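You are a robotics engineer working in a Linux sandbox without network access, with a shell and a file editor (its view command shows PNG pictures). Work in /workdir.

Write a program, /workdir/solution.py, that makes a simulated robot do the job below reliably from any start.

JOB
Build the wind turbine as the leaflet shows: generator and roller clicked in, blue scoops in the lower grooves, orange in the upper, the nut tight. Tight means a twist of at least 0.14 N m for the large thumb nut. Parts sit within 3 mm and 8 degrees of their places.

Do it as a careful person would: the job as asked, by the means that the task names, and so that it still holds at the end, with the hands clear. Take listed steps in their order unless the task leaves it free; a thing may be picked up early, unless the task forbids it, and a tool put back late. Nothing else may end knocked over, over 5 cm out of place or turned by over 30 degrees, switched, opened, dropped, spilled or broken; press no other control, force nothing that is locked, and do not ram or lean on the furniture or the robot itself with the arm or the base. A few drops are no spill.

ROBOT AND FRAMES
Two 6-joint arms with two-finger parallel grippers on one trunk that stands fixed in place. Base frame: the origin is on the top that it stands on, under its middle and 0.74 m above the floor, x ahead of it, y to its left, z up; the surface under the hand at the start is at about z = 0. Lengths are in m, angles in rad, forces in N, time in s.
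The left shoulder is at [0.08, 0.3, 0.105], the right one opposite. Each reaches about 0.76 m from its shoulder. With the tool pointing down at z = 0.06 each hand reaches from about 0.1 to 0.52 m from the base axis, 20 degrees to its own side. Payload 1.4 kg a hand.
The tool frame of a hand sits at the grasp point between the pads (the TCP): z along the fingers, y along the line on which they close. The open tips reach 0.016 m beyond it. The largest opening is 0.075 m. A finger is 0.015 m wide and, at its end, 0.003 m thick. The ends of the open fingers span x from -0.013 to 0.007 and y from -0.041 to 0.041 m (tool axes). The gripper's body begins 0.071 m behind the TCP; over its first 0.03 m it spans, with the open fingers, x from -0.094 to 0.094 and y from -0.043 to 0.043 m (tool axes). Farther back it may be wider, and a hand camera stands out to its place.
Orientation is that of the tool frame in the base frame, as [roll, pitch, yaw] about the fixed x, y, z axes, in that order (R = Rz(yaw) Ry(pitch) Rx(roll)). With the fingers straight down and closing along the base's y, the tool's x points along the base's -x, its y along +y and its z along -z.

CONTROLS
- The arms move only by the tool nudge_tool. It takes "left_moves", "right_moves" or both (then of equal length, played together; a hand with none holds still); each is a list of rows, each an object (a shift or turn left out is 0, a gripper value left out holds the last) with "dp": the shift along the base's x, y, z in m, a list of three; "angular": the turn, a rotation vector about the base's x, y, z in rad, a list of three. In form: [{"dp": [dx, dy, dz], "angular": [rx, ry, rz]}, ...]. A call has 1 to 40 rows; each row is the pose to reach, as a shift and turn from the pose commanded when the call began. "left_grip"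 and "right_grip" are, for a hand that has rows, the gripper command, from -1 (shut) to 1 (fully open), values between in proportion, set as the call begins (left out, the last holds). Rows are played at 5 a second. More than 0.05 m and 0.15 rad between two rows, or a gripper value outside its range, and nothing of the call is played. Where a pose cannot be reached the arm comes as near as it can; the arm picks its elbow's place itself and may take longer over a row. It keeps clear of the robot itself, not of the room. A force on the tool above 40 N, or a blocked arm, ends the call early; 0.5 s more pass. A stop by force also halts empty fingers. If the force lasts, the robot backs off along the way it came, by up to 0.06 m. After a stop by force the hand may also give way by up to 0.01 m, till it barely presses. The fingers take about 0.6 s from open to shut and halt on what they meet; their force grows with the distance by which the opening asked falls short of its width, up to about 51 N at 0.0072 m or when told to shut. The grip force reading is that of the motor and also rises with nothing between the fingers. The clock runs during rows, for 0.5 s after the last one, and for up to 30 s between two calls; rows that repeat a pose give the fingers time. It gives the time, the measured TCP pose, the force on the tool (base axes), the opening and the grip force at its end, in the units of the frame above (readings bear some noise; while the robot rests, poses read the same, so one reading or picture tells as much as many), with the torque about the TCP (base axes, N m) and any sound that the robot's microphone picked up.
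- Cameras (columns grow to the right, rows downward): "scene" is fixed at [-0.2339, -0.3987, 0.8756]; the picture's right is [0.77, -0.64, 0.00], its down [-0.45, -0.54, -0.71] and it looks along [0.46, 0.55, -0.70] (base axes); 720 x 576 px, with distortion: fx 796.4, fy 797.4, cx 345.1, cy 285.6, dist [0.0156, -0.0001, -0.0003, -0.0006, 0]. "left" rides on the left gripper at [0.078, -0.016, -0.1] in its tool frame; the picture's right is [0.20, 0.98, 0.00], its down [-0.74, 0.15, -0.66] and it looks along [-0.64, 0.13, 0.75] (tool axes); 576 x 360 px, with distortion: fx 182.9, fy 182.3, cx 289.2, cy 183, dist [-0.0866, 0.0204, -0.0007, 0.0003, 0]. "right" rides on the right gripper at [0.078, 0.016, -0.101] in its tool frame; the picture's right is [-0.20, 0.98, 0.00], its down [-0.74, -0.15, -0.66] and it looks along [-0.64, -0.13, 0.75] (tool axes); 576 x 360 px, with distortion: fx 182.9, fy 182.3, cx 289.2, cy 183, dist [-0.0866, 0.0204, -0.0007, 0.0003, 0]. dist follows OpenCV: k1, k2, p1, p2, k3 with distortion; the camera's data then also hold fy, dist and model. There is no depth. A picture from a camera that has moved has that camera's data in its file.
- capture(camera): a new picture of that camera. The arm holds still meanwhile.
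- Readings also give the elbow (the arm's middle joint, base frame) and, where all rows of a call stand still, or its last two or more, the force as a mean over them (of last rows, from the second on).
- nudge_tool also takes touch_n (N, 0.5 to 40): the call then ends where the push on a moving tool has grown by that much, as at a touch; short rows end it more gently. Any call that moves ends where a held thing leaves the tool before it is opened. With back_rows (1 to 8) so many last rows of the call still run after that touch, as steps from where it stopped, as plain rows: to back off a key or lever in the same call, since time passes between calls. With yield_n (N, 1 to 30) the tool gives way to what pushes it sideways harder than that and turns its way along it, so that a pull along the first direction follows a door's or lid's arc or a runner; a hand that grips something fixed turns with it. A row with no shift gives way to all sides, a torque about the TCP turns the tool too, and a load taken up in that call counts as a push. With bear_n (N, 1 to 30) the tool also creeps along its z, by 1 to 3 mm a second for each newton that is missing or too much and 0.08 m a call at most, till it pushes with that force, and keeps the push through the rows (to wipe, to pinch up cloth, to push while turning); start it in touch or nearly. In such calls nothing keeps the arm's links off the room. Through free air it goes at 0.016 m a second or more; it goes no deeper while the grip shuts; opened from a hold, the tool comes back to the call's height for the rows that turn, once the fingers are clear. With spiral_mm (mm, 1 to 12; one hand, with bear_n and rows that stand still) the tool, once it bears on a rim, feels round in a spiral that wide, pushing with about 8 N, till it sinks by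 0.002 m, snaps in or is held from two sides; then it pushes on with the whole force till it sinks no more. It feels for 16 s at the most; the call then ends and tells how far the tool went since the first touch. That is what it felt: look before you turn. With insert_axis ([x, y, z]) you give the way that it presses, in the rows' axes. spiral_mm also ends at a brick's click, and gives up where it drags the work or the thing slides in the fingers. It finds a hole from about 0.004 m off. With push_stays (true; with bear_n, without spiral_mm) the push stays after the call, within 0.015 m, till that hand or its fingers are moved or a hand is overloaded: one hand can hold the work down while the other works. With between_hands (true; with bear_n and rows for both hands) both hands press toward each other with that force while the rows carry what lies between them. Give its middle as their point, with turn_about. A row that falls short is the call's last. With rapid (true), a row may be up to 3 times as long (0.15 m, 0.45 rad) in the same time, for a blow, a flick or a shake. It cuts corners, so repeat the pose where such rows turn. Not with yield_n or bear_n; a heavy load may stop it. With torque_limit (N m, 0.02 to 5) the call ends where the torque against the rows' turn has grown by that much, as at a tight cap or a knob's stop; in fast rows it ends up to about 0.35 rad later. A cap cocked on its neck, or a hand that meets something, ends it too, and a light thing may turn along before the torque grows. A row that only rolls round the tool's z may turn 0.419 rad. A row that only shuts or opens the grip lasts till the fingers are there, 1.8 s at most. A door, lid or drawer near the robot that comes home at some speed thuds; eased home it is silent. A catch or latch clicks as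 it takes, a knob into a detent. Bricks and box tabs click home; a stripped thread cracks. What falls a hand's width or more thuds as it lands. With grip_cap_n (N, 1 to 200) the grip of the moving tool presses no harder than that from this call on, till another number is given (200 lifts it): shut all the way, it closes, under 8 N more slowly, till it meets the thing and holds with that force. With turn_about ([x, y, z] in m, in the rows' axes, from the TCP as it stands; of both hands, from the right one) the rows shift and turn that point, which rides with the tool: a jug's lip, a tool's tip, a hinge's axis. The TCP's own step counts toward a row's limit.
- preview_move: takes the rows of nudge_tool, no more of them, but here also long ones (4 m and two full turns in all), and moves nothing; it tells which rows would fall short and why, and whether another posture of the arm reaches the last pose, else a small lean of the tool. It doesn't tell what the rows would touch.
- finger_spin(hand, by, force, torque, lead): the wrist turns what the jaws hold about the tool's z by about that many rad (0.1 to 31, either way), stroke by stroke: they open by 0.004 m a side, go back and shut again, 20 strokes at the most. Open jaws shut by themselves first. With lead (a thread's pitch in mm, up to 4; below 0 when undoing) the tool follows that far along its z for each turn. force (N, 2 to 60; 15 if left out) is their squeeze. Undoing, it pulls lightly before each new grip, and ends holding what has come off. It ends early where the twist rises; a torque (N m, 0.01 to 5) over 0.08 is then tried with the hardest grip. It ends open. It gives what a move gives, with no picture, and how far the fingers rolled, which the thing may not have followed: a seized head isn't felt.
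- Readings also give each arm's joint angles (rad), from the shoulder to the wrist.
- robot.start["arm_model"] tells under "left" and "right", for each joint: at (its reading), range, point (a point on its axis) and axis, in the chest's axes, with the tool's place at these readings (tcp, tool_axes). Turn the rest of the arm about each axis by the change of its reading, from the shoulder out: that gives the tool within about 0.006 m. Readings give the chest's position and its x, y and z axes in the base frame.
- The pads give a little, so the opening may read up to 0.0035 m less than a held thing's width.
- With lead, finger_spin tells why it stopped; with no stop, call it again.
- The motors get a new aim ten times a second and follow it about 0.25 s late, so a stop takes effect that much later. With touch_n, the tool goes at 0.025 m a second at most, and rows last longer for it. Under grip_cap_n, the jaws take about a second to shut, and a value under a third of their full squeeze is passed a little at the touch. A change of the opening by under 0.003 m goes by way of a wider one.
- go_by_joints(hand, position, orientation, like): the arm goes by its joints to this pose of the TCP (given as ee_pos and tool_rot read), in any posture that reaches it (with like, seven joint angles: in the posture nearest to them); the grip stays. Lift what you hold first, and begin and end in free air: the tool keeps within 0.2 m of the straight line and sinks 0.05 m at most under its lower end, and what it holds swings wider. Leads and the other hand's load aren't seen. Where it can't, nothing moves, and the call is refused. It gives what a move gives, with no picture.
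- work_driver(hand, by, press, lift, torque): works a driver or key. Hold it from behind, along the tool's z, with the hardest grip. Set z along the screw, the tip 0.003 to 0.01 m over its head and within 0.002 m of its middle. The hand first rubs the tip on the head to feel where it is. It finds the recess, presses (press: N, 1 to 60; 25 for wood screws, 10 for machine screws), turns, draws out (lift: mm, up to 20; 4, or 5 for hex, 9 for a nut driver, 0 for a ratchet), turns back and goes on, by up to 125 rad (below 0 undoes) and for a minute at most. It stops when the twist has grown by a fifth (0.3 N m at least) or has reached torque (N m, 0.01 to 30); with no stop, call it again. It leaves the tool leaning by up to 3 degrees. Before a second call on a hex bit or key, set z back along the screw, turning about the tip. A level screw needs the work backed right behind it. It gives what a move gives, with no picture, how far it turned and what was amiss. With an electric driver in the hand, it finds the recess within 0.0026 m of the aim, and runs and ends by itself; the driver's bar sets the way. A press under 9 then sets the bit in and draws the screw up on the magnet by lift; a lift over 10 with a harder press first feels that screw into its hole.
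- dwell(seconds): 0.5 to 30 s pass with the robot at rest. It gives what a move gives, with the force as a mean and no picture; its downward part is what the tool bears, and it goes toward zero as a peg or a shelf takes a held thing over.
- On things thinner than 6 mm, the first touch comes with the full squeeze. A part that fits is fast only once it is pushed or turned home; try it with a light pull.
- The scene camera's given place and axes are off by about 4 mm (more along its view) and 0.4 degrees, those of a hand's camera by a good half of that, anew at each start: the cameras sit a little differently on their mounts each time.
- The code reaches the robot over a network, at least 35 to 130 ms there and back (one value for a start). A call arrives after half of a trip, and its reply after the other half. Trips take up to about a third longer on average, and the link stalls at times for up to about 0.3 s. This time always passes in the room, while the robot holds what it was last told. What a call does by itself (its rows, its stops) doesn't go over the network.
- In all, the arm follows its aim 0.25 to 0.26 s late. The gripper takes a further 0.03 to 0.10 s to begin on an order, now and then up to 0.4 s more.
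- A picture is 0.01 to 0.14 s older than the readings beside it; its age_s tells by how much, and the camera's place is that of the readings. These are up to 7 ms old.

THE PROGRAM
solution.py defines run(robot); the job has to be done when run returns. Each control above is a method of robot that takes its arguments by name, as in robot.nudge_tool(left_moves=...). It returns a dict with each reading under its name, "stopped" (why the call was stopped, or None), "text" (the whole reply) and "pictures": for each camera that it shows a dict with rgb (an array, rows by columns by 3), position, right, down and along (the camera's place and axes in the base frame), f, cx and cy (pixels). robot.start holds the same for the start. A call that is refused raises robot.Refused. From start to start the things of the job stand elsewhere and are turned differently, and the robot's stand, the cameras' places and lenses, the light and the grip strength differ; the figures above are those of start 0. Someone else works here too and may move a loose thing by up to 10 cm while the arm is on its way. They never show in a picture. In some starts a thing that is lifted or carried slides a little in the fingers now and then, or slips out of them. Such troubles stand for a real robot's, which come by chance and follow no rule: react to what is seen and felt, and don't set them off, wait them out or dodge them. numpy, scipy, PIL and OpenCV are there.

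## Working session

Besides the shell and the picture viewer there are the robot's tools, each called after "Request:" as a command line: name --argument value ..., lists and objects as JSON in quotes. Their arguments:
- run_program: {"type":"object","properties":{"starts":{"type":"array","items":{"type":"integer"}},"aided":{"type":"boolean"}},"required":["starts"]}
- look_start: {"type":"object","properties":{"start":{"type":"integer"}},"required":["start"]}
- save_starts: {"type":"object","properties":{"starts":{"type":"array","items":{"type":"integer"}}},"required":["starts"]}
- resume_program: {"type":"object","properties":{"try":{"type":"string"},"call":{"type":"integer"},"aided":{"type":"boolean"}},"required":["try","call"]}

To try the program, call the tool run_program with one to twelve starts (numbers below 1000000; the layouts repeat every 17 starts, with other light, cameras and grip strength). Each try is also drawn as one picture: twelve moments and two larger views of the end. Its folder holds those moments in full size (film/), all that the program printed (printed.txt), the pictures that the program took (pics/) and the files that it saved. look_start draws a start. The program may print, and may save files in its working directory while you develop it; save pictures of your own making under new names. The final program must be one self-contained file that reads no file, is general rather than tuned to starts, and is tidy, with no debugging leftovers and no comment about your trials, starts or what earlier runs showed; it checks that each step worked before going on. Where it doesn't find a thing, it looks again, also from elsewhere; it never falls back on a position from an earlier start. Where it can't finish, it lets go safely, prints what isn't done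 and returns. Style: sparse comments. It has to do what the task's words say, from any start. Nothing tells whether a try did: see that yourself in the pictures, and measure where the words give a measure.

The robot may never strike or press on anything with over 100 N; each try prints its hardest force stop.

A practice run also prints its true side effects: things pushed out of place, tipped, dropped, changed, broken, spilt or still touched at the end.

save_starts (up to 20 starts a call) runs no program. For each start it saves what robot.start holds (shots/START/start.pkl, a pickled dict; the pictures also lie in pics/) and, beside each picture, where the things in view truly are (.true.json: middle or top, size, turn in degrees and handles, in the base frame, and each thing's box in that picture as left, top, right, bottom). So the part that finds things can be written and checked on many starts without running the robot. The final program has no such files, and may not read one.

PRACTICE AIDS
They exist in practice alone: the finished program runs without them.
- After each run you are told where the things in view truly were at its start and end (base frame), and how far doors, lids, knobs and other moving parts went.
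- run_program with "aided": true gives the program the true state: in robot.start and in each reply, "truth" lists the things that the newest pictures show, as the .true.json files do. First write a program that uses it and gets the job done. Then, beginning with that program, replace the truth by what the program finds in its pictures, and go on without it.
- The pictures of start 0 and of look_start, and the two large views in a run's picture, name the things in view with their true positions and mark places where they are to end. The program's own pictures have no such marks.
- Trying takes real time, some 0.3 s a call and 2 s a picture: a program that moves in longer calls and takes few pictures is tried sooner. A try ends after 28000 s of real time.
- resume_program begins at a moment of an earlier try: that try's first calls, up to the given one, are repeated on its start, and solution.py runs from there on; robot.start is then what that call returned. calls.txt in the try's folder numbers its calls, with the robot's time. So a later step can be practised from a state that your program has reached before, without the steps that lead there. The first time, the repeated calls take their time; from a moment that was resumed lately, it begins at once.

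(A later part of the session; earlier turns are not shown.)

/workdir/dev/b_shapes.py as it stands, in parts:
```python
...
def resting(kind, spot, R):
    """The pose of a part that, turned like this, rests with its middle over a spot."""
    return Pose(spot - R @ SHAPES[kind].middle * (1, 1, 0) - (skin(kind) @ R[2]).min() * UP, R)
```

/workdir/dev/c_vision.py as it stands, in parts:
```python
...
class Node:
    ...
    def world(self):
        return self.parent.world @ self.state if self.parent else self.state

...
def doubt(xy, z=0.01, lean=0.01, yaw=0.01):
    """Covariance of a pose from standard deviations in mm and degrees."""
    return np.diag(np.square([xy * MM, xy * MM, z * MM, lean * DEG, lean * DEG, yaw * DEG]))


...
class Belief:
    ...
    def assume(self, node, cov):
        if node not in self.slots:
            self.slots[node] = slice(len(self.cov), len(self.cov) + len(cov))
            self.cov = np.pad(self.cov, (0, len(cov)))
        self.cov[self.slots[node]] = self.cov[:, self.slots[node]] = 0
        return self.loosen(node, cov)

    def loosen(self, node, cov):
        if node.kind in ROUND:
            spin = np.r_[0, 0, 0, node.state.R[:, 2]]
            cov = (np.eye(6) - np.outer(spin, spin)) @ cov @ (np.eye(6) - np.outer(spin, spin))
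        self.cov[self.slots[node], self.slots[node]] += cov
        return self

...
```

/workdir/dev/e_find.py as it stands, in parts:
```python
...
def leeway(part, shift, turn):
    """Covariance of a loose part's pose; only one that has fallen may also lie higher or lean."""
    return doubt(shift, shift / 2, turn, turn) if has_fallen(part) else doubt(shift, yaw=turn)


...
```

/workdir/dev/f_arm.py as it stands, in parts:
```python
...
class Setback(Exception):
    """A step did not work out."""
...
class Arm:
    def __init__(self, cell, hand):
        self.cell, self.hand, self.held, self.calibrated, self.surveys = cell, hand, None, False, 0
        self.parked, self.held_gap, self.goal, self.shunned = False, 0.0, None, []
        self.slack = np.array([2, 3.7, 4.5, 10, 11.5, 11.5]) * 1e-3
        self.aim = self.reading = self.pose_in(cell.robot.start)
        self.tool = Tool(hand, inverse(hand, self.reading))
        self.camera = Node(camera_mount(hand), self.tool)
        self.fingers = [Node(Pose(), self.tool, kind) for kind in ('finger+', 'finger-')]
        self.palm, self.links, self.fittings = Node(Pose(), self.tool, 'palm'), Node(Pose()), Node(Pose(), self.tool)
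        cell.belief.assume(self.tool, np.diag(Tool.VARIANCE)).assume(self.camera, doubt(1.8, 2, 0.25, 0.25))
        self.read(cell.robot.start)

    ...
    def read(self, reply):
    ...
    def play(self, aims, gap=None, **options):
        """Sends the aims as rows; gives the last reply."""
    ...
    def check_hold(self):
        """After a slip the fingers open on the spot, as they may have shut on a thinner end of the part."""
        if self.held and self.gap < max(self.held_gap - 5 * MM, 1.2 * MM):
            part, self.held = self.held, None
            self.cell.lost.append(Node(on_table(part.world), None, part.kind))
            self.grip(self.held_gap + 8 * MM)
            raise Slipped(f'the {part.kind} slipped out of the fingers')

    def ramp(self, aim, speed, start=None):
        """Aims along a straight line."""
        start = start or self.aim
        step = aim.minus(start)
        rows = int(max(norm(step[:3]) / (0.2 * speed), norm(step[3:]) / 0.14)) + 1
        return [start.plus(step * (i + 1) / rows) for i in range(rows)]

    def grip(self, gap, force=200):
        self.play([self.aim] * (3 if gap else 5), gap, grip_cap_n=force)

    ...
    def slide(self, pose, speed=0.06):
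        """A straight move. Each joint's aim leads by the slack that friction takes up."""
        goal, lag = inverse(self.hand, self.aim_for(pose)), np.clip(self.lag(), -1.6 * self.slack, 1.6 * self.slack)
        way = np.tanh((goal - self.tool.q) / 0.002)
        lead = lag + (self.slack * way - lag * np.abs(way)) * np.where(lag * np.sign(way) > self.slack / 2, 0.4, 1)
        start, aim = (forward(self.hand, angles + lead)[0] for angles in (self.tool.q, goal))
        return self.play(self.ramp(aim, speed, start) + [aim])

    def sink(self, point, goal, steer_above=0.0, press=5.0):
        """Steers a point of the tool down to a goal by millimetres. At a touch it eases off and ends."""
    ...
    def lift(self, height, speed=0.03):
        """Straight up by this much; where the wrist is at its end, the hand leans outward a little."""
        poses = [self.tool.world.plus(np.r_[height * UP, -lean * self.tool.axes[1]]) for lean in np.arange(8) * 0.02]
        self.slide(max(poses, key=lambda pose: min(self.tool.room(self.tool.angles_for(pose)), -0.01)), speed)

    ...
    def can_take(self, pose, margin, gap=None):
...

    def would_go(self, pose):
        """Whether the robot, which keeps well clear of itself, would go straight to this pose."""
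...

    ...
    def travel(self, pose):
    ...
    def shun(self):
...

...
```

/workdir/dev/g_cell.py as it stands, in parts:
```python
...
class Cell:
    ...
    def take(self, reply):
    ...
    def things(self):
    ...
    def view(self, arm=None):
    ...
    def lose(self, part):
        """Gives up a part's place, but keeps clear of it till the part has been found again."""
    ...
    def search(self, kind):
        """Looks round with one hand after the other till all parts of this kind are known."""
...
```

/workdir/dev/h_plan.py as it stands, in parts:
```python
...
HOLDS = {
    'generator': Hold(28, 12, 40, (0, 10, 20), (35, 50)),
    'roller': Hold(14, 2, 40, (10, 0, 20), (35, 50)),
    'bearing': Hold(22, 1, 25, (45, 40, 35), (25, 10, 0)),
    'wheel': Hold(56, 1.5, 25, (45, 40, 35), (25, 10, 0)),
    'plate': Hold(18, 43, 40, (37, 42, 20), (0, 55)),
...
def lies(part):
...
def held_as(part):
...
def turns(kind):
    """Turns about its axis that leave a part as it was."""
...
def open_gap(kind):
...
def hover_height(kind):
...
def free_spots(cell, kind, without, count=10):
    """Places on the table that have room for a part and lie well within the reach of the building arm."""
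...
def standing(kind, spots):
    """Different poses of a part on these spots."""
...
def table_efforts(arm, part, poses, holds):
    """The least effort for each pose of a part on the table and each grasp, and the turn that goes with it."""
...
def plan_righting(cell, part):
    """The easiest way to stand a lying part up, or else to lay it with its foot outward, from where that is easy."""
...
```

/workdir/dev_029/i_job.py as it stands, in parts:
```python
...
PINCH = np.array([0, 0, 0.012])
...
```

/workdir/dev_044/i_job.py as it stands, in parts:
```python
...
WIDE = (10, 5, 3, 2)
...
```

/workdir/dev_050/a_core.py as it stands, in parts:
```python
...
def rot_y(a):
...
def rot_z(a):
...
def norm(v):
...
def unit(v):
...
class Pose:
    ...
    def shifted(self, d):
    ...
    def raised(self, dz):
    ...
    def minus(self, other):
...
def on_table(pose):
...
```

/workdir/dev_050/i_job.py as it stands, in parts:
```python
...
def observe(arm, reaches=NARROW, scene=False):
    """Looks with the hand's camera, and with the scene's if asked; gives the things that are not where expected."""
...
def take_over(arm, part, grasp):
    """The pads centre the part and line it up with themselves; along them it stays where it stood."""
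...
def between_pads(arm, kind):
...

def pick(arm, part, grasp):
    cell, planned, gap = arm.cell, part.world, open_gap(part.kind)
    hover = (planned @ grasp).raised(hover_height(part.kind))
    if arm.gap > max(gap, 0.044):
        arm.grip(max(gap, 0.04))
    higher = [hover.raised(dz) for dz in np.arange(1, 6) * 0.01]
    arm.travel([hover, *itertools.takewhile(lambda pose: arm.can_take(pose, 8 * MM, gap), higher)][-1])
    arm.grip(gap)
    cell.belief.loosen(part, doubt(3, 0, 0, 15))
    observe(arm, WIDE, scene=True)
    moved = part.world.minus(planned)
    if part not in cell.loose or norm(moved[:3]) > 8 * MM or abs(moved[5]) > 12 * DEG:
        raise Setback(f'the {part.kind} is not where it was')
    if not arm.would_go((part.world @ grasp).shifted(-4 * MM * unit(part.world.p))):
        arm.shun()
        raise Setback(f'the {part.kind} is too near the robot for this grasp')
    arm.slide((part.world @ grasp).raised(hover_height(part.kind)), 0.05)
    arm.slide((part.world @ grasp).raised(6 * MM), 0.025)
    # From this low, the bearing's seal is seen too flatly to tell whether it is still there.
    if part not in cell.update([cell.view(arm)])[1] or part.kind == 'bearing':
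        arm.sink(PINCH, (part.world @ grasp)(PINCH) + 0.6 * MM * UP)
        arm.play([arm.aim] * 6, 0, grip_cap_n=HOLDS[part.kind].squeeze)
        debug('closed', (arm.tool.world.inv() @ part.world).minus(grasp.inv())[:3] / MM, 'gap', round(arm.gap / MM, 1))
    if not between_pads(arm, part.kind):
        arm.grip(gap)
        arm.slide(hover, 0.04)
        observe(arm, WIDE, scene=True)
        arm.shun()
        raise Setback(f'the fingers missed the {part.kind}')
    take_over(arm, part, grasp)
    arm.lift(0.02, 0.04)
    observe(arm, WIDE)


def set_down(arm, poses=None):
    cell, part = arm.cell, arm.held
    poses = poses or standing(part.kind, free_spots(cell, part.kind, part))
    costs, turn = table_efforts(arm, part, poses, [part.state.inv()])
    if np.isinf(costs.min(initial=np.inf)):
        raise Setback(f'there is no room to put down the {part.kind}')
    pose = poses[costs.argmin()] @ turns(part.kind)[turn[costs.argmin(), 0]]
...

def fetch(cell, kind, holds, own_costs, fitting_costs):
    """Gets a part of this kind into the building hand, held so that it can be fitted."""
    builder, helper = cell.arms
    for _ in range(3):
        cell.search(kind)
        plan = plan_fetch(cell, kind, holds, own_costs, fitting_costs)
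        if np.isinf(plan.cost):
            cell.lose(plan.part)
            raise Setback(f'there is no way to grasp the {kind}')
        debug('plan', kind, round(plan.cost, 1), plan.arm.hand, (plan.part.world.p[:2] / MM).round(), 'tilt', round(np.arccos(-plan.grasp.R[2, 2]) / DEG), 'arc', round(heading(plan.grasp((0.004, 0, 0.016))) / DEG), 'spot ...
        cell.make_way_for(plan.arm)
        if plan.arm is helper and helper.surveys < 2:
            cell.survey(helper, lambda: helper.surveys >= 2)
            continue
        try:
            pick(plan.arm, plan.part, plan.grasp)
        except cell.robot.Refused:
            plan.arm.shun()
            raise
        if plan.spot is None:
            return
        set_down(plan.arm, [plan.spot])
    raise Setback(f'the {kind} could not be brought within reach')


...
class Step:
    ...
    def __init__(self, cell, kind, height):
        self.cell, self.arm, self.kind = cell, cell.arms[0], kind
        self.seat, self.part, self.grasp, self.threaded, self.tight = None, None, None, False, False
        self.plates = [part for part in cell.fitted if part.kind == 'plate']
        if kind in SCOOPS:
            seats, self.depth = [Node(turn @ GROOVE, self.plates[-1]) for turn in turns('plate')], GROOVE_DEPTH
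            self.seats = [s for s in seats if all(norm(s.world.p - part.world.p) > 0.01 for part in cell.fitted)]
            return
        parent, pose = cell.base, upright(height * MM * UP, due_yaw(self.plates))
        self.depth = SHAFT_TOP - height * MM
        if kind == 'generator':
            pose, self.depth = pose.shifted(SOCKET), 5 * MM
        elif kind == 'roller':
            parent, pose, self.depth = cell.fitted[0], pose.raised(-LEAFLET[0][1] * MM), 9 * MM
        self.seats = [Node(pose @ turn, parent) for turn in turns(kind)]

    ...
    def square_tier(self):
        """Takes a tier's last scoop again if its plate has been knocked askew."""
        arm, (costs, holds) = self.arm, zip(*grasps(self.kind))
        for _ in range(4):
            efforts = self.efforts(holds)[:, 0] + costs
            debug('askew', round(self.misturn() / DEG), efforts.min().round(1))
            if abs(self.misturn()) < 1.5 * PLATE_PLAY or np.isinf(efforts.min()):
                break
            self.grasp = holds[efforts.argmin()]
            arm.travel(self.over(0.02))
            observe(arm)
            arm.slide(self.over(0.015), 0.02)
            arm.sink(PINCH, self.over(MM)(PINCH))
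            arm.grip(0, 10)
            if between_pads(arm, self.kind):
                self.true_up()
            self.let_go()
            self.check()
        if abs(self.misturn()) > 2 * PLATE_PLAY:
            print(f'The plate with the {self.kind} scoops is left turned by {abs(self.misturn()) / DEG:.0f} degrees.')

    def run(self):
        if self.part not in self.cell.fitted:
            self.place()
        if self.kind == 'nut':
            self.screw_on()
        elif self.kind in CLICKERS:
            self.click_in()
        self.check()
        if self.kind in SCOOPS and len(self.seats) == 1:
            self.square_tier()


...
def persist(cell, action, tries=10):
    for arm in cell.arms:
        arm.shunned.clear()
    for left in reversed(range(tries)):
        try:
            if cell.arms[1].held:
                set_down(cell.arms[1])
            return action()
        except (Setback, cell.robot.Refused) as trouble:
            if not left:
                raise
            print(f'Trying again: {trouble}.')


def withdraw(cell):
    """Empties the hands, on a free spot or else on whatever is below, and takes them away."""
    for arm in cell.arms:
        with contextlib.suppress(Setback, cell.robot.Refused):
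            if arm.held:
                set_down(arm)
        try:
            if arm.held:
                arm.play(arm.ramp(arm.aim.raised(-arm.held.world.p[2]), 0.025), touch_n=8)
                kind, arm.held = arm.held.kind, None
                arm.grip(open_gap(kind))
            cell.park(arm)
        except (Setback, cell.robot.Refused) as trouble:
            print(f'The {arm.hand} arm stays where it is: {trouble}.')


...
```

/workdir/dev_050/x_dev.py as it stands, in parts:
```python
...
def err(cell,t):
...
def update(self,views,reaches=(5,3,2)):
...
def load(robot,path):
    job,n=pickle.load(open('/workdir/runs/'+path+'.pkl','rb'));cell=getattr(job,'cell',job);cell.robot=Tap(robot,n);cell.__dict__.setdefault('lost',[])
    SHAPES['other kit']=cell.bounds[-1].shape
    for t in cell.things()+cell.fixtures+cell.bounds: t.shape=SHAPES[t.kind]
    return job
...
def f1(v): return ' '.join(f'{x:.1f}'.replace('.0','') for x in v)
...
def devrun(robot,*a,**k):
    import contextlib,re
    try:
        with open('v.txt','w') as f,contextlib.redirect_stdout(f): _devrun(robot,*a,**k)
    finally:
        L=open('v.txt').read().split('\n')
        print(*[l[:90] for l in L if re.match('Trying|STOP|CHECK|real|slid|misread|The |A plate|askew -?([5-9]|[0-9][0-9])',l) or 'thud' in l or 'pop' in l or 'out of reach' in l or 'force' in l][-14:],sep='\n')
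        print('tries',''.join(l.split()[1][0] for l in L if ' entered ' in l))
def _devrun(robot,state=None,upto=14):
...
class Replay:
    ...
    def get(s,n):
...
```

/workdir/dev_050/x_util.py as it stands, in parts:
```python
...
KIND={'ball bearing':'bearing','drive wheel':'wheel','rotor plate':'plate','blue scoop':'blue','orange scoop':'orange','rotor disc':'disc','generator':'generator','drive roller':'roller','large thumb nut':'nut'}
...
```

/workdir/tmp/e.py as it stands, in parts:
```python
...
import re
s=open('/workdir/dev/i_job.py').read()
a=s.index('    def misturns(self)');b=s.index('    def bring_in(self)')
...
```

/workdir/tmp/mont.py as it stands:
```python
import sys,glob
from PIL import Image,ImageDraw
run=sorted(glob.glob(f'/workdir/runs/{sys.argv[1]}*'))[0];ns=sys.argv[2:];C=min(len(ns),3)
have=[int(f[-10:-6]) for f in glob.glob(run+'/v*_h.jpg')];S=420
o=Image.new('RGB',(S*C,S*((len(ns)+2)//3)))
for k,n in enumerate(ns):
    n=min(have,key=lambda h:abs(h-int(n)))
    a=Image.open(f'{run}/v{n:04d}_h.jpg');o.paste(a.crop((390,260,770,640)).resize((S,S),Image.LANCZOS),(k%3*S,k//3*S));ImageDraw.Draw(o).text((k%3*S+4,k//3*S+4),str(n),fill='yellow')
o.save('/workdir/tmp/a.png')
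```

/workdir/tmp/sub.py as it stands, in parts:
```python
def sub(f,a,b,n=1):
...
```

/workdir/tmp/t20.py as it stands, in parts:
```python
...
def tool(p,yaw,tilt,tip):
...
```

```bash
cd /workdir && PYTHONPATH=tmp python3 - <<'E'
from sub import sub
s=open('/workdir/dev/i_job.py').read()
a,b=s.index('def pick('),s.index('def fetch(')
s=s[:a]+'''def pick(arm, part, grasp):
    cell, planned, name = arm.cell, part.world, held_as(part)
    gap, hover = open_gap(name), (planned @ grasp).raised(hover_height(name))
    if arm.gap > max(gap, 0.044):
        arm.grip(max(gap, 0.04))
    higher = [hover.raised(dz) for dz in np.arange(1, 6) * 0.01]
    arm.travel([hover, *itertools.takewhile(lambda pose: arm.can_take(pose, 8 * MM, gap), higher)][-1])
    arm.grip(gap)
    cell.belief.loosen(part, doubt(3, 0, 0, 15))
    observe(arm, WIDE, scene=True)
    moved = part.world.minus(planned)
    if part not in cell.loose or norm(moved[:3]) > 8 * MM or norm(moved[3:]) > 12 * DEG:
        raise Setback(f'the {part.kind} is not where it was')
    if not arm.would_go((part.world @ grasp).shifted(-4 * MM * unit(part.world.p))):
        arm.shun()
        raise Setback(f'the {part.kind} is too near the robot for this grasp')
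    arm.slide((part.world @ grasp).raised(hover_height(name)), 0.05)
    arm.slide((part.world @ grasp).raised(6 * MM), 0.025)
    # From this low, the bearing's seal is seen too flatly to tell whether it is still there.
    there = part not in cell.update([cell.view(arm)])[1] or part.kind == 'bearing'
    if there:
        arm.sink(PINCH, (part.world @ grasp)(PINCH) + 0.6 * MM * UP)
        arm.play([arm.aim] * 6, 0, grip_cap_n=HOLDS[name].squeeze)
        debug('closed', (arm.tool.world.inv() @ part.world).minus(grasp.inv())[:3] / MM, 'gap', round(arm.gap / MM, 1))
    if not between_pads(arm, name):
        arm.grip(gap)
        arm.slide(hover, 0.04)
        observe(arm, WIDE, scene=True)
        arm.shun()
        raise Setback(f'the fingers missed the {part.kind}' if there else f'the {part.kind} is not where it was')
    take_over(arm, part, grasp)
    arm.opening = gap
    arm.lift(0.02, 0.04)
    observe(arm, WIDE)


def set_down(arm, poses=None):
    cell, part = arm.cell, arm.held
    poses = poses or standing(part.kind, free_spots(cell, part.kind, part)) + [arm.stopover] * bool(arm.stopover)
    costs, turn = table_efforts(arm, part, poses, [part.state.inv()])
    if np.isinf(costs.min(initial=np.inf)):
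        raise Setback(f'there is no room to put down the {part.kind}')
    pose = poses[costs.argmin()] @ turns(part.kind)[turn[costs.argmin(), 0]]
    arm.travel(pose.raised(0.02) @ part.state.inv())
    observe(arm, scene=True)
    arm.slide(pose.raised(6 * MM) @ part.state.inv(), 0.02)
    arm.sink(part.state.p, pose.p - 4 * MM * UP, 4 * MM, press=2)
    part.state, part.parent, arm.held = part.world if lies(part) else on_table(part.world), None, None
    cell.loose.append(part)
    cell.belief.assume(part, leeway(part, 3, 10))
    arm.grip(arm.opening)
    arm.lift(hover_height(part.kind) + 0.01)
    observe(arm)


'''+s[b:]
open('/workdir/dev/i_job.py','w').write(s)
sub('i_job',"    for _ in range(3):\n        cell.search(kind)","    for _ in range(4):\n        cell.search(kind)")
sub('i_job',"""        try:
            pick(plan.arm, plan.part, plan.grasp)
""","""        plan.arm.stopover = plan.spot
        try:
            pick(plan.arm, plan.part, plan.grasp)
""")
sub('i_job',"""            if cell.arms[1].held:
                set_down(cell.arms[1])
""","""            for arm in cell.arms:
                if arm.held and arm.stopover:
                    set_down(arm)
""")
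sub('i_job',"""                kind, arm.held = arm.held.kind, None
                arm.grip(open_gap(kind))
""","""                arm.held = None
                arm.grip(arm.opening)
""")
sub('i_job',"""    def run(self):
        if self.part""","""    def run(self):
        self.cell.maybe_fallen, self.tried = self.kind if self.tried else None, True
        if self.part""")
sub('i_job',"""        self.seat, self.part, self.grasp, self.threaded, self.tight = None, None, None, False, False
""","""        self.seat = self.part = self.grasp = None
        self.tried = self.threaded = self.tight = False
""")
sub('f_arm',"""        self.cell, self.hand, self.held, self.calibrated, self.surveys = cell, hand, None, False, 0
        self.parked, self.held_gap, self.goal, self.shunned = False, 0.0, None, []
""","""        self.cell, self.hand, self.calibrated, self.surveys = cell, hand, False, 0
        self.parked, self.goal, self.shunned = False, None, []
        self.held, self.held_gap, self.opening, self.stopover = None, 0.0, WIDEST, None
""")
sub('x_dev',"cell.__dict__.setdefault('lost',[])","cell.__dict__.setdefault('lost',[]);cell.__dict__.setdefault('maybe_fallen',None);[a.__dict__.setdefault('stopover',None) for a in cell.arms]")
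E
cat > tmp/t69.py <<'E'
"""righting plans for parts laid down here and there"""
import sys,os;sys.path.insert(0,'/workdir/dev');os.chdir('/workdir/tmp/f')
from x_dev import *
run=sys.argv[1];cell=load(Replay(run),f'{run}/state_s0');rng=np.random.default_rng(int(sys.argv[2]))
for kind,lean in (('generator',90),('generator',112),('generator',140),('roller',90),('nut',90),('blue',90),('blue',-90)):
    part=next(p for p in cell.loose if p.kind==kind);st=part.state
    for i in range(4):
        spot=st.p if i<3 else cell.base.world((.06,.025,.015))
        yaw=rng.uniform(-3.1,3.1);part.state=resting(kind,spot,rot_z(yaw)@rot_y(lean*DEG));t=time.time();p=plan_righting(cell,part)
        tl=lambda T:round(np.arcsin(T.R[2,0])/-DEG)
        print(kind,lean,(spot*1e3).round(),'yaw',round(yaw/DEG),'cost',round(p.cost,1),*(() if np.isinf(p.cost) else (p.arm.hand,'pick',tl(part.world@p.grasp),'set',tl(p.spot@p.grasp),'end lean',round(p.spot.lean/DEG))),f'{time.time()-t:.1f}s',flush=True)
    part.state=st
E
(python3 tmp/t69.py 050_start147 0 > tmp/o1.txt 2>&1 & python3 tmp/t69.py 050_start150 1 > tmp/o2.txt 2>&1; wait); cat tmp/o1.txt tmp/o2.txt
```

```text
generator 90 [321.  45.   0.] yaw 49 cost 3.7 left pick 40 set -38 end lean 12 0.8s
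generator 90 [321.  45.   0.] yaw -82 cost 7.1 right pick 40 set -38 end lean 12 0.3s
generator 90 [321.  45.   0.] yaw -163 cost 5.7 left pick 25 set -41 end lean 24 0.7s
generator 90 [369. 117.  15.] yaw -172 cost 4.1 left pick 48 set -42 end lean 0 0.6s
generator 112 [321.  45.   0.] yaw 111 cost 13.6 left pick 25 set 3 end lean 90 0.2s
generator 112 [321.  45.   0.] yaw 147 cost 5.6 left pick 48 set -40 end lean 24 0.9s
generator 112 [321.  45.   0.] yaw 38 cost 14.2 left pick 25 set 3 end lean 90 0.6s
generator 112 [369. 117.  15.] yaw 82 cost 14.8 left pick 0 set -22 end lean 90 0.1s
generator 140 [321.  45.   0.] yaw 15 cost 18.0 right pick 0 set 50 end lean 90 0.4s
generator 140 [321.  45.   0.] yaw 155 cost 14.3 left pick 40 set -10 end lean 90 0.8s
generator 140 [321.  45.   0.] yaw 112 cost 14.3 left pick 25 set -25 end lean 90 0.2s
generator 140 [369. 117.  15.] yaw -177 cost 14.6 left pick 48 set -2 end lean 90 0.3s
roller 90 [245.  65.  -0.] yaw 127 cost 3.4 left pick 48 set -30 end lean 12 0.8s
roller 90 [245.  65.  -0.] yaw -166 cost 3.2 left pick -32 set 46 end lean 12 1.1s
roller 90 [245.  65.  -0.] yaw 82 cost 4.7 left pick 48 set -30 end lean 12 0.5s
roller 90 [369. 117.  15.] yaw -115 cost inf 0.0s
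nut 90 [208. 235.   0.] yaw 129 cost 17.0 right pick 40 set 40 end lean 90 0.1s
nut 90 [208. 235.   0.] yaw 15 cost 4.5 left pick -32 set 46 end lean 12 0.5s
nut 90 [208. 235.   0.] yaw -71 cost 7.2 right pick 40 set -38 end lean 12 0.5s
nut 90 [369. 117.  15.] yaw -27 cost 17.0 left pick 0 set 0 end lean 90 0.1s
Traceback (most recent call last):
  File "/workdir/tmp/t69.py", line 9, in <module>
    yaw=rng.uniform(-3.1,3.1);part.state=resting(kind,spot,rot_z(yaw)@rot_y(lean*DEG));t=time.time();p=plan_righting(cell,part)
                                                                                                       ~~~~~~~~~~~~~^^^^^^^^^^^
  File "/workdir/dev/h_plan.py", line 148, in plan_righting
    setting = (3 * MM, hover_height(name)), [thing for thing in cell.obstacles() if thing is not part], open_gap(name)
                       ~~~~~~~~~~~~^^^^^^
  File "/workdir/dev/h_plan.py", line 85, in hover_height
    return SHAPES[kind].height + (12 - HOLDS[kind].tip) * MM
           ~~~~~~^^^^^^
KeyError: 'lying scoop'
generator 90 [70. 78.  0.] yaw 4 cost 5.0 left pick -20 set 46 end lean 24 0.6s
generator 90 [70. 78.  0.] yaw 160 cost 7.0 left pick 25 set -41 end lean 24 0.6s
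generator 90 [70. 78.  0.] yaw -126 cost 16.9 left pick -20 set -20 end lean 90 0.2s
generator 90 [321.  65.  15.] yaw 159 cost 14.2 left pick 0 set 0 end lean 90 0.1s
generator 112 [70. 78.  0.] yaw -67 cost 18.4 left pick 25 set 47 end lean 90 0.3s
generator 112 [70. 78.  0.] yaw -27 cost 9.1 right pick 48 set -40 end lean 24 0.4s
generator 112 [70. 78.  0.] yaw 116 cost 5.9 left pick 48 set -40 end lean 24 0.4s
generator 112 [321.  65.  15.] yaw -32 cost 17.6 right pick 0 set 22 end lean 90 0.1s
generator 140 [70. 78.  0.] yaw 18 cost 16.8 right pick -20 set 30 end lean 90 0.2s
generator 140 [70. 78.  0.] yaw -168 cost 19.4 right pick 25 set -25 end lean 90 0.2s
generator 140 [70. 78.  0.] yaw 90 cost 16.6 left pick 25 set -25 end lean 90 0.1s
generator 140 [321.  65.  15.] yaw 14 cost 19.4 left pick 0 set 50 end lean 90 0.3s
roller 90 [156. 213.  -0.] yaw -60 cost 16.8 right pick 25 set 25 end lean 90 0.1s
roller 90 [156. 213.  -0.] yaw 102 cost 16.7 right pick 25 set 25 end lean 90 0.2s
roller 90 [156. 213.  -0.] yaw -70 cost 16.7 right pick 25 set 25 end lean 90 0.1s
roller 90 [321.  65.  15.] yaw -17 cost 14.9 left pick 0 set 0 end lean 90 0.2s
nut 90 [436. -78.  -0.] yaw -130 cost 6.1 right pick 48 set -30 end lean 12 0.3s
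nut 90 [436. -78.  -0.] yaw -34 cost 17.1 right pick 25 set 25 end lean 90 0.5s
nut 90 [436. -78.  -0.] yaw -105 cost 16.7 left pick -20 set -20 end lean 90 0.3s
nut 90 [321.  65.  15.] yaw -84 cost 7.3 right pick 40 set -38 end lean 12 0.2s
Traceback (most recent call last):
  File "/workdir/tmp/t69.py", line 9, in <module>
    yaw=rng.uniform(-3.1,3.1);part.state=resting(kind,spot,rot_z(yaw)@rot_y(lean*DEG));t=time.time();p=plan_righting(cell,part)
                                                                                                       ~~~~~~~~~~~~~^^^^^^^^^^^
  File "/workdir/dev/h_plan.py", line 148, in plan_righting
    setting = (3 * MM, hover_height(name)), [thing for thing in cell.obstacles() if thing is not part], open_gap(name)
                       ~~~~~~~~~~~~^^^^^^
  File "/workdir/dev/h_plan.py", line 85, in hover_height
    return SHAPES[kind].height + (12 - HOLDS[kind].tip) * MM
           ~~~~~~^^^^^^
KeyError: 'lying scoop'
```

```bash
cd /workdir && sed -i 's/hover_height(name)/hover_height(part.kind)/g' dev/i_job.py && sed -i 's/hover_height(name)/hover_height(kind)/g' dev/h_plan.py && PYTHONPATH=tmp python3 - <<'E'
from sub import sub
sub('x_dev',"""def _devrun(robot,state=None,upto=14):
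    t0=time.time()
    if state: cell=load(robot,state)
""","""def _devrun(robot,state=None,upto=14,at=None,hook=None):
    t0=time.time()
    if state:
        cell=load(robot,state)
        if at:
            cell.robot.n=at;cell.take(robot.start);cell.arms[0].aim=cell.arms[0].reading
        if hook: hook(cell)
""")
sub('x_dev',"""print(f'  [{self.robot.n}] found',part.kind,(part.world.p[:2]*1000).round(),err(self,part))""","""print(f'  [{self.robot.n}] found',part.kind,(part.world.p*1000).round(),err(self,part))""")
E
cat > solution.py <<'E'
import sys
sys.path.insert(0, '/workdir/dev')
from x_dev import devrun
def hook(cell):
    cell.lose(next(p for p in cell.loose if p.kind=='generator'));cell.maybe_fallen='generator';cell.search('generator')
def run(robot):
    devrun(robot,state='050_start147/state_s0',at=35,upto=2,hook=hook)
E
sed -i "s/for kind,lean in (('generator',90),('generator',112),('generator',140),('roller',90),('nut',90),/for kind,lean in (/" tmp/t69.py; (python3 tmp/t69.py 050_start147 0 > tmp/o1.txt 2>&1 & python3 tmp/t69.py 050_start150 1 > tmp/o2.txt 2>&1; wait); cat tmp/o1.txt tmp/o2.txt; sed -n 30,38p runs/050_start147/calls.txt | cut -c1-150
```

```text
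blue 90 [211. -50.   0.] yaw 49 cost 2.7 left pick 40 set -50 end lean 0 0.4s
blue 90 [211. -50.   0.] yaw -82 cost 1.8 left pick 48 set -42 end lean 0 0.3s
blue 90 [211. -50.   0.] yaw -163 cost 1.9 left pick -32 set 58 end lean 0 0.8s
blue 90 [369. 117.  15.] yaw -172 cost 4.1 left pick 48 set -42 end lean 0 0.3s
blue -90 [211. -50.   0.] yaw 111 cost 2.5 left pick 40 set -50 end lean 0 0.4s
blue -90 [211. -50.   0.] yaw 147 cost 13.8 left pick 0 set 0 end lean 90 0.4s
blue -90 [211. -50.   0.] yaw 38 cost 14.0 left pick 0 set 0 end lean 90 0.4s
blue -90 [369. 117.  15.] yaw 82 cost inf 0.0s
blue 90 [225. -71.   0.] yaw 4 cost 2.6 left pick 48 set -42 end lean 0 0.5s
blue 90 [225. -71.   0.] yaw 160 cost 13.2 left pick 25 set 25 end lean 90 0.3s
blue 90 [225. -71.   0.] yaw -126 cost 2.7 left pick 40 set -50 end lean 0 0.4s
blue 90 [321.  65.  15.] yaw 159 cost 14.7 left pick 0 set 0 end lean 90 0.1s
blue -90 [225. -71.   0.] yaw -67 cost 2.6 left pick 40 set -50 end lean 0 0.3s
blue -90 [225. -71.   0.] yaw -27 cost 8.7 right pick 48 set -42 end lean 0 0.3s
blue -90 [225. -71.   0.] yaw 116 cost 2.6 left pick 40 set -50 end lean 0 0.4s
blue -90 [321.  65.  15.] yaw -32 cost inf 0.0s
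30 66.4 s go_by_joints
31 68.8 s nudge_tool
32 70.2 s nudge_tool
33 70.3 s capture
34 76.8 s nudge_tool
35 78.4 s nudge_tool
36 78.7 s capture
37 78.8 s capture
38 87.4 s nudge_tool
```

Request:
resume_program --try "050_start147" --call 35 --aided true

```text
start 147: the program ran to its end; ended at 256 s after 141 calls; force stops 0; side effects: none; picture: runs/051_start147/film.png
truly, at the start (base frame, m): ball bearing middle [0.168, -0.128, 0.004], turned -171.0 degrees; drive wheel middle [0.468, 0.233, 0.007], turned -30.0 degrees; rotor plate middle [0.292, 0.331, 0.028], turned -81.0 degrees; blue scoop middle [0.433, -0.004, 0.026], turned 94.0 degrees; blue scoop middle [0.274, 0.179, 0.026], turned 147.0 degrees; blue scoop middle [0.22, -0.049, 0.026], turned -76.0 degrees; rotor plate middle [0.449, 0.122, 0.028], turned 4.0 degrees; orange scoop middle [0.299, -0.016, 0.026], turned 34.0 degrees; orange scoop middle [0.391, 0.237, 0.026], turned -16.0 degrees; orange scoop middle [0.37, -0.146, 0.026], turned 36.0 degrees; rotor disc middle [0.388, 0.508, 0.007], turned -139.0 degrees; generator middle [0.322, 0.043, 0.018], turned 35.0 degrees; drive roller middle [0.246, 0.063, 0.006], turned 169.0 degrees; large thumb nut middle [0.21, 0.234, 0.008], turned 124.0 degrees; axle keeper middle [0.395, -0.32, 0.005], turned -90.0 degrees; axle keeper middle [0.395, -0.26, 0.005], turned -90.0 degrees
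truly, at the end (base frame, m): ball bearing middle [0.168, -0.128, 0.004], turned -171.0 degrees; drive wheel middle [0.468, 0.233, 0.007], turned -30.0 degrees; rotor plate middle [0.292, 0.331, 0.028], turned -81.0 degrees; blue scoop middle [0.433, -0.004, 0.026], turned 94.0 degrees; blue scoop middle [0.274, 0.179, 0.026], turned 147.0 degrees; blue scoop middle [0.22, -0.049, 0.026], turned -76.0 degrees; rotor plate middle [0.449, 0.122, 0.028], turned 4.0 degrees; orange scoop middle [0.299, -0.016, 0.026], turned 34.0 degrees; orange scoop middle [0.391, 0.237, 0.026], turned -16.0 degrees; orange scoop middle [0.37, -0.146, 0.026], turned 36.0 degrees; rotor disc middle [0.388, 0.508, 0.007], turned -139.0 degrees; generator middle [0.345, 0.14, 0.034], turned -174.0 degrees; drive roller middle [0.345, 0.14, 0.048], turned 156.0 degrees; large thumb nut middle [0.21, 0.234, 0.008], turned 124.0 degrees; roof panel middle [0.485, -0.688, 0.014], turned -90.0 degrees; buggy chassis middle [0.455, -0.51, 0.028], turned -90.0 degrees
slid generator 6.7 13.6 [-1.57 -0.05  3.83  0.21  5.56 -0.37]
real 119 clicks 2
tries gr
```

```bash
cd /workdir && cat runs/051_start147/v.txt | cut -c1-200; ls runs/051_start147/*_h.jpg | tr '\n' ' '
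```

```text
  [37] found generator [316. 108.  38.] (-1.6 2 0.1 tilt 112/114.2)
plan generator 17.6 left [316. 108.] tilt 114 arc -6 spot [215. 143.  13.]
  [42 t84.8] every row is in reach
   sink 2.3 1.5 1.0 2.6 2.3
closed [-0.42  0.16 -0.61] gap 26.8
   sink 0.7 2.2 1.0 2.8 4.8 8.6
plan generator 2.8 left [216. 139.] tilt 61 arc -6 spot [201. 135.   3.]
  [72 t127.5] every row is in reach
   sink 1.9 1.2 2.2 1.8
closed [-1.21 -0.36  0.77] gap 26.8
slid generator 6.7 13.6 [-1.57 -0.05  3.83  0.21  5.56 -0.37]
   sink 2.5 1.9 1.8 2.7 5.5
plan generator 1.9 left [203. 132.] tilt 0 arc -156 spot None
  [100 t167.0] every row is in reach
   sink 1.2 3.2 2.3 1.7 1.2
closed [-0.09  0.23 -0.02] gap 26.8
[116] generator lined off 0.6 0.1 10.4 | err -0.2 0.1 -0.1 | foot 26 tilt 1 (0.2) | F -1.6 2 0.7
  [128 t198.1] heard: snap
   sink 1.7 0.8 0.5 1.5 1.8 3.4 1.2 2.6 2.0 3.1 4.7 5.1 7.0
[130] generator entered off 0.1 -0.5 -0.3 | err 0.2 -0.5 -0.8 | foot 16 tilt 0 (0.2) | F -4.8 3.4 1.8
let go generator False [ 0.21 -0.07  0.34  0.02  0.18  0.  ]
[134] done generator est 0 -35.2 16.3 lean -0 -0.2 | err 0 -0.3 -0.2 | z 16 51 yaw -174.0 tilt 0
SAVED s1 at call 134 t203.2
plan roller 2.4 left [244.  66.] tilt 10 arc -144 spot None
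  [139 t208.4] every row is in reach
   sink 1.6 1.8 2.4 1.8 2.2
closed [-0.53  0.13 -0.54] gap 12.8
[155] roller lined off -1.3 0.8 14.3 | err -0.1 0.4 -0.4 | foot 57 tilt 0 (0.4) | F -0.5 -1.3 1.9
  [171 t243.0] heard: snap
   sink 0.6 -1.1 0.9 3.1 2.5 1.6 1.6 1.9 1.9 2.7 1.8 2.5 2.8 2.8 3.0 5.1
[171] roller entered off -0.1 0.2 -0.9 | err 0.1 -0.2 -0.6 | foot 42 tilt 0 (0.1) | F 0.1 -1.2 5.1
let go roller False [ 0.05  0.02 -0.2   0.02  0.02  0.  ]
[175] done roller est 0.2 -35.4 42.1 lean 0.1 -0.1 | err 0.2 -0.4 0.1 | z 42 54 yaw 156.0 tilt 0
SAVED s2 at call 175 t246.0
real 119 clicks 2
runs/051_start147/v0037_h.jpg runs/051_start147/v0041_h.jpg runs/051_start147/v0045_h.jpg runs/051_start147/v0053_h.jpg runs/051_start147/v0056_h.jpg runs/051_start147/v0067_h.jpg runs/051_start147/v0071_h.jpg runs/051_start147/v0075_h.jpg runs/051_start147/v0082_h.jpg runs/051_start147/v0085_h.jpg runs/051_start147/v0095_h.jpg runs/051_start147/v0099_h.jpg runs/051_start147/v0103_h.jpg runs/051_start147/v0111_h.jpg runs/051_start147/v0114_h.jpg runs/051_start147/v0116_h.jpg runs/051_start147/v0134_h.jpg runs/051_start147/v0138_h.jpg runs/051_start147/v0142_h.jpg runs/051_start147/v0150_h.jpg runs/051_start147/v0153_h.jpg runs/051_start147/v0155_h.jpg runs/051_start147/v0175_h.jpg 
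```

```bash
cd /workdir && python3 tmp/mont.py 051_start147 45 56 75 82 85 95; python3 tmp/tr.py 051_start147 generator 76 96 | cut -c1-140
```

```text
76 go 195.6 103.7 34.2 F -0.7 -1.1 1.9 43.6 | rator 205 126 14 y129 t90
77 go 195.5 104.6 32.9 F -0.6 0.6 1.2 43.6 | rator 205 126 14 y129 t90
78 go 195.6 104.0 31.5 F -0.2 0.7 2.2 43.6 | rator 205 126 14 y129 t90
79 go 195.3 104.1 30.6 F -0.7 0.0 1.8 43.6 | rator 205 126 14 y129 t90
80 nu 195.8 103.9 30.8 F 0.8 -4.5 -0.1 26.8 | rator 205 126 14 y129 t90
81 nu 197.4 103.4 49.9 F -0.6 -1.9 -3.3 26.8 | rator 205 125 33 y129 t90
83 nu 204.5 140.8 52.3 F 3.3 -0.4 2.2 26.8 | rator 203 138 39 y178 t10
86 nu 203.3 134.3 37.4 F 0.6 2.7 2.7 26.8 | rator 202 133 24 y178 t11
87 go 204.2 133.2 35.8 F 1.6 3.1 2.5 26.8 | rator 203 132 22 y178 t11
88 go 204.4 133.2 35.3 F 1.5 1.1 1.9 26.8 | rator 203 131 22 y178 t11
89 go 204.3 132.6 34.1 F 3.1 0.9 1.8 26.8 | rator 203 131 21 y178 t11
90 go 204.5 132.6 33.1 F 1.7 0.6 2.7 26.8 | rator 203 131 20 y178 t11
91 go 204.6 131.6 33.1 F -0.2 2.7 5.5 26.8 | rator 204 130 20 y178 t11
92 go 205.2 131.0 33.2 F -3.7 3.6 2.6 26.8 | rator 204 129 20 y178 t11
93 nu 205.5 131.2 33.1 F -2.1 1.2 0.1 43.6 | rator 204 131 18 y178 t0
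94 nu 205.6 131.5 79.4 F 1.1 0.6 -3.1 43.6
96 nu 207.7 118.2 115.8 F -2.2 5.2 -3.1 43.6
```

View /workdir/tmp/a.png

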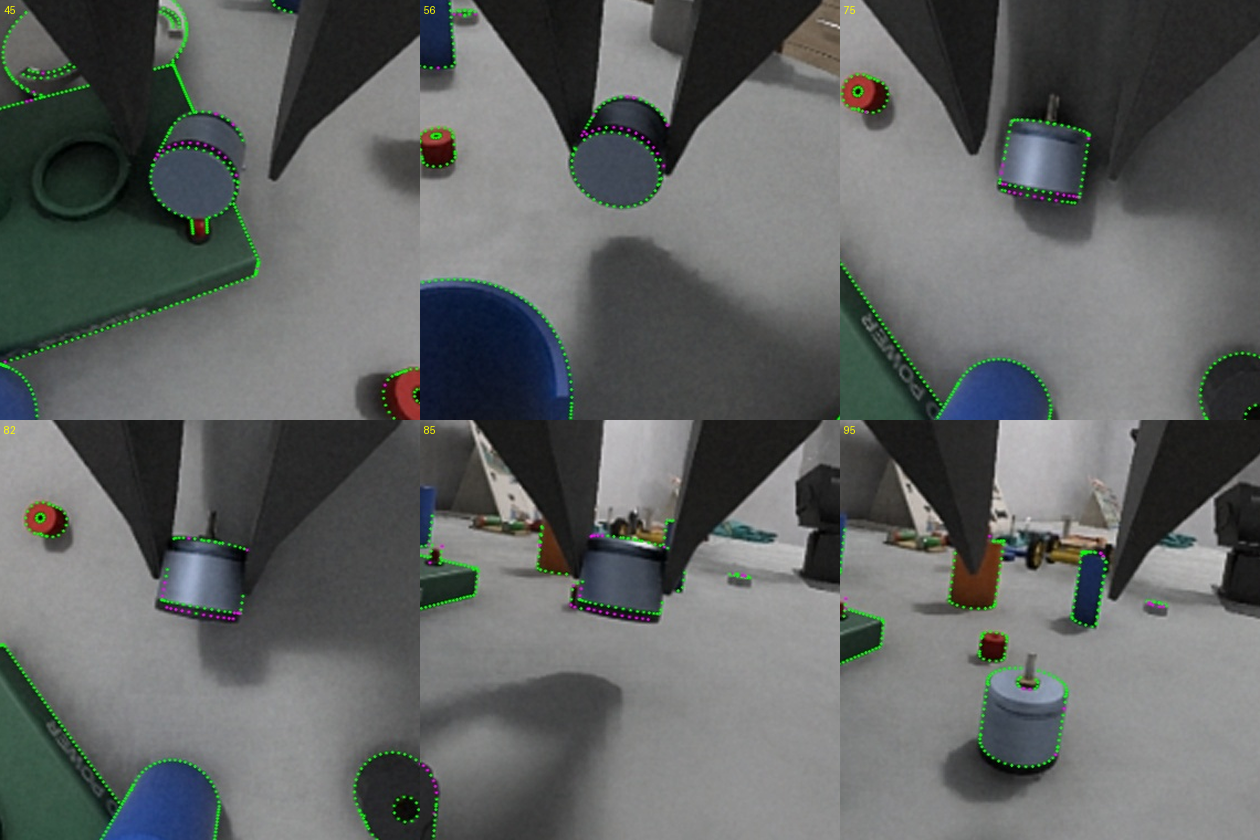

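```bash
cd /workdir && cat >> dev/x_dev.py <<'E'

def dropping(steps,seed):
    """practice only: lets go of the part once in each of these steps, somewhere on its way"""
    rng=np.random.default_rng(seed);_play=Arm.play;todo=set(steps)
    def play(self,aims,gap=None,**o):
        k=len(self.cell.fitted)
        if self.held and k in todo and sys._getframe(1).f_code.co_name=='go_to' and len(aims)>5:
            todo.discard(k);_play(self,aims[:rng.integers(1,len(aims)-2)])
            held,self.held=self.held,None;z=held.world.p
            _play(self,[self.aim]*2,self.gap+.006);_play(self,[self.aim]*5,0);self.cell.view();self.cell.view(self)
            c=[x for x in self.cell.robot.truth if KIND.get(x['name'])==held.kind and all(norm(t.world((0,0,t.shape.height/2))-x['centre'])>.02 for t in self.cell.things() if t.kind==held.kind)]
            print('The test drop',self.cell.robot.n,held.kind,'from',f1(((z-self.cell.base.world.p)*1e3).round()),*(('to',f1(((np.array(c[0]['centre'])-self.cell.base.world.p)*1e3).round()),'tilt',c[0]['tilt']) if c else ()))
            self.held=held;self.check_hold();aims=self.ramp(aims[-1],.05)
        return _play(self,aims,gap,**o)
    Arm.play=play
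E
sed -i "s/or 'thud' in l or 'pop' in l/or 'pop' in l/; s/re.match('Trying|STOP/re.match('Trying again: (?!the \\\\w+ slipped)|STOP/; s/re.match('Trying again/re.match(r'Trying again/" dev/x_dev.py; grep -n "re.match" dev/x_dev.py
cat > solution.py <<'E'
import sys
sys.path.insert(0, '/workdir/dev')
from x_dev import *
def run(robot):
    seed=int(np.sum(robot.start['pictures']['scene']['rgb'].astype(int)))
    dropping(np.random.default_rng(seed).choice(14,5,replace=False),seed)
    devrun(robot)
E
rm -rf dev_052; cp -r dev dev_052
```

```text
81:        print(*[l[:90] for l in L if re.match(r'Trying again: (?!the \w+ slipped)|STOP|CHECK|real|slid|misread|The |A plate|askew -?([5-9]|[0-9][0-9])',l) or 'pop' in l or 'out of reach' in l or 'force' in l][-14:],sep='\n')
```

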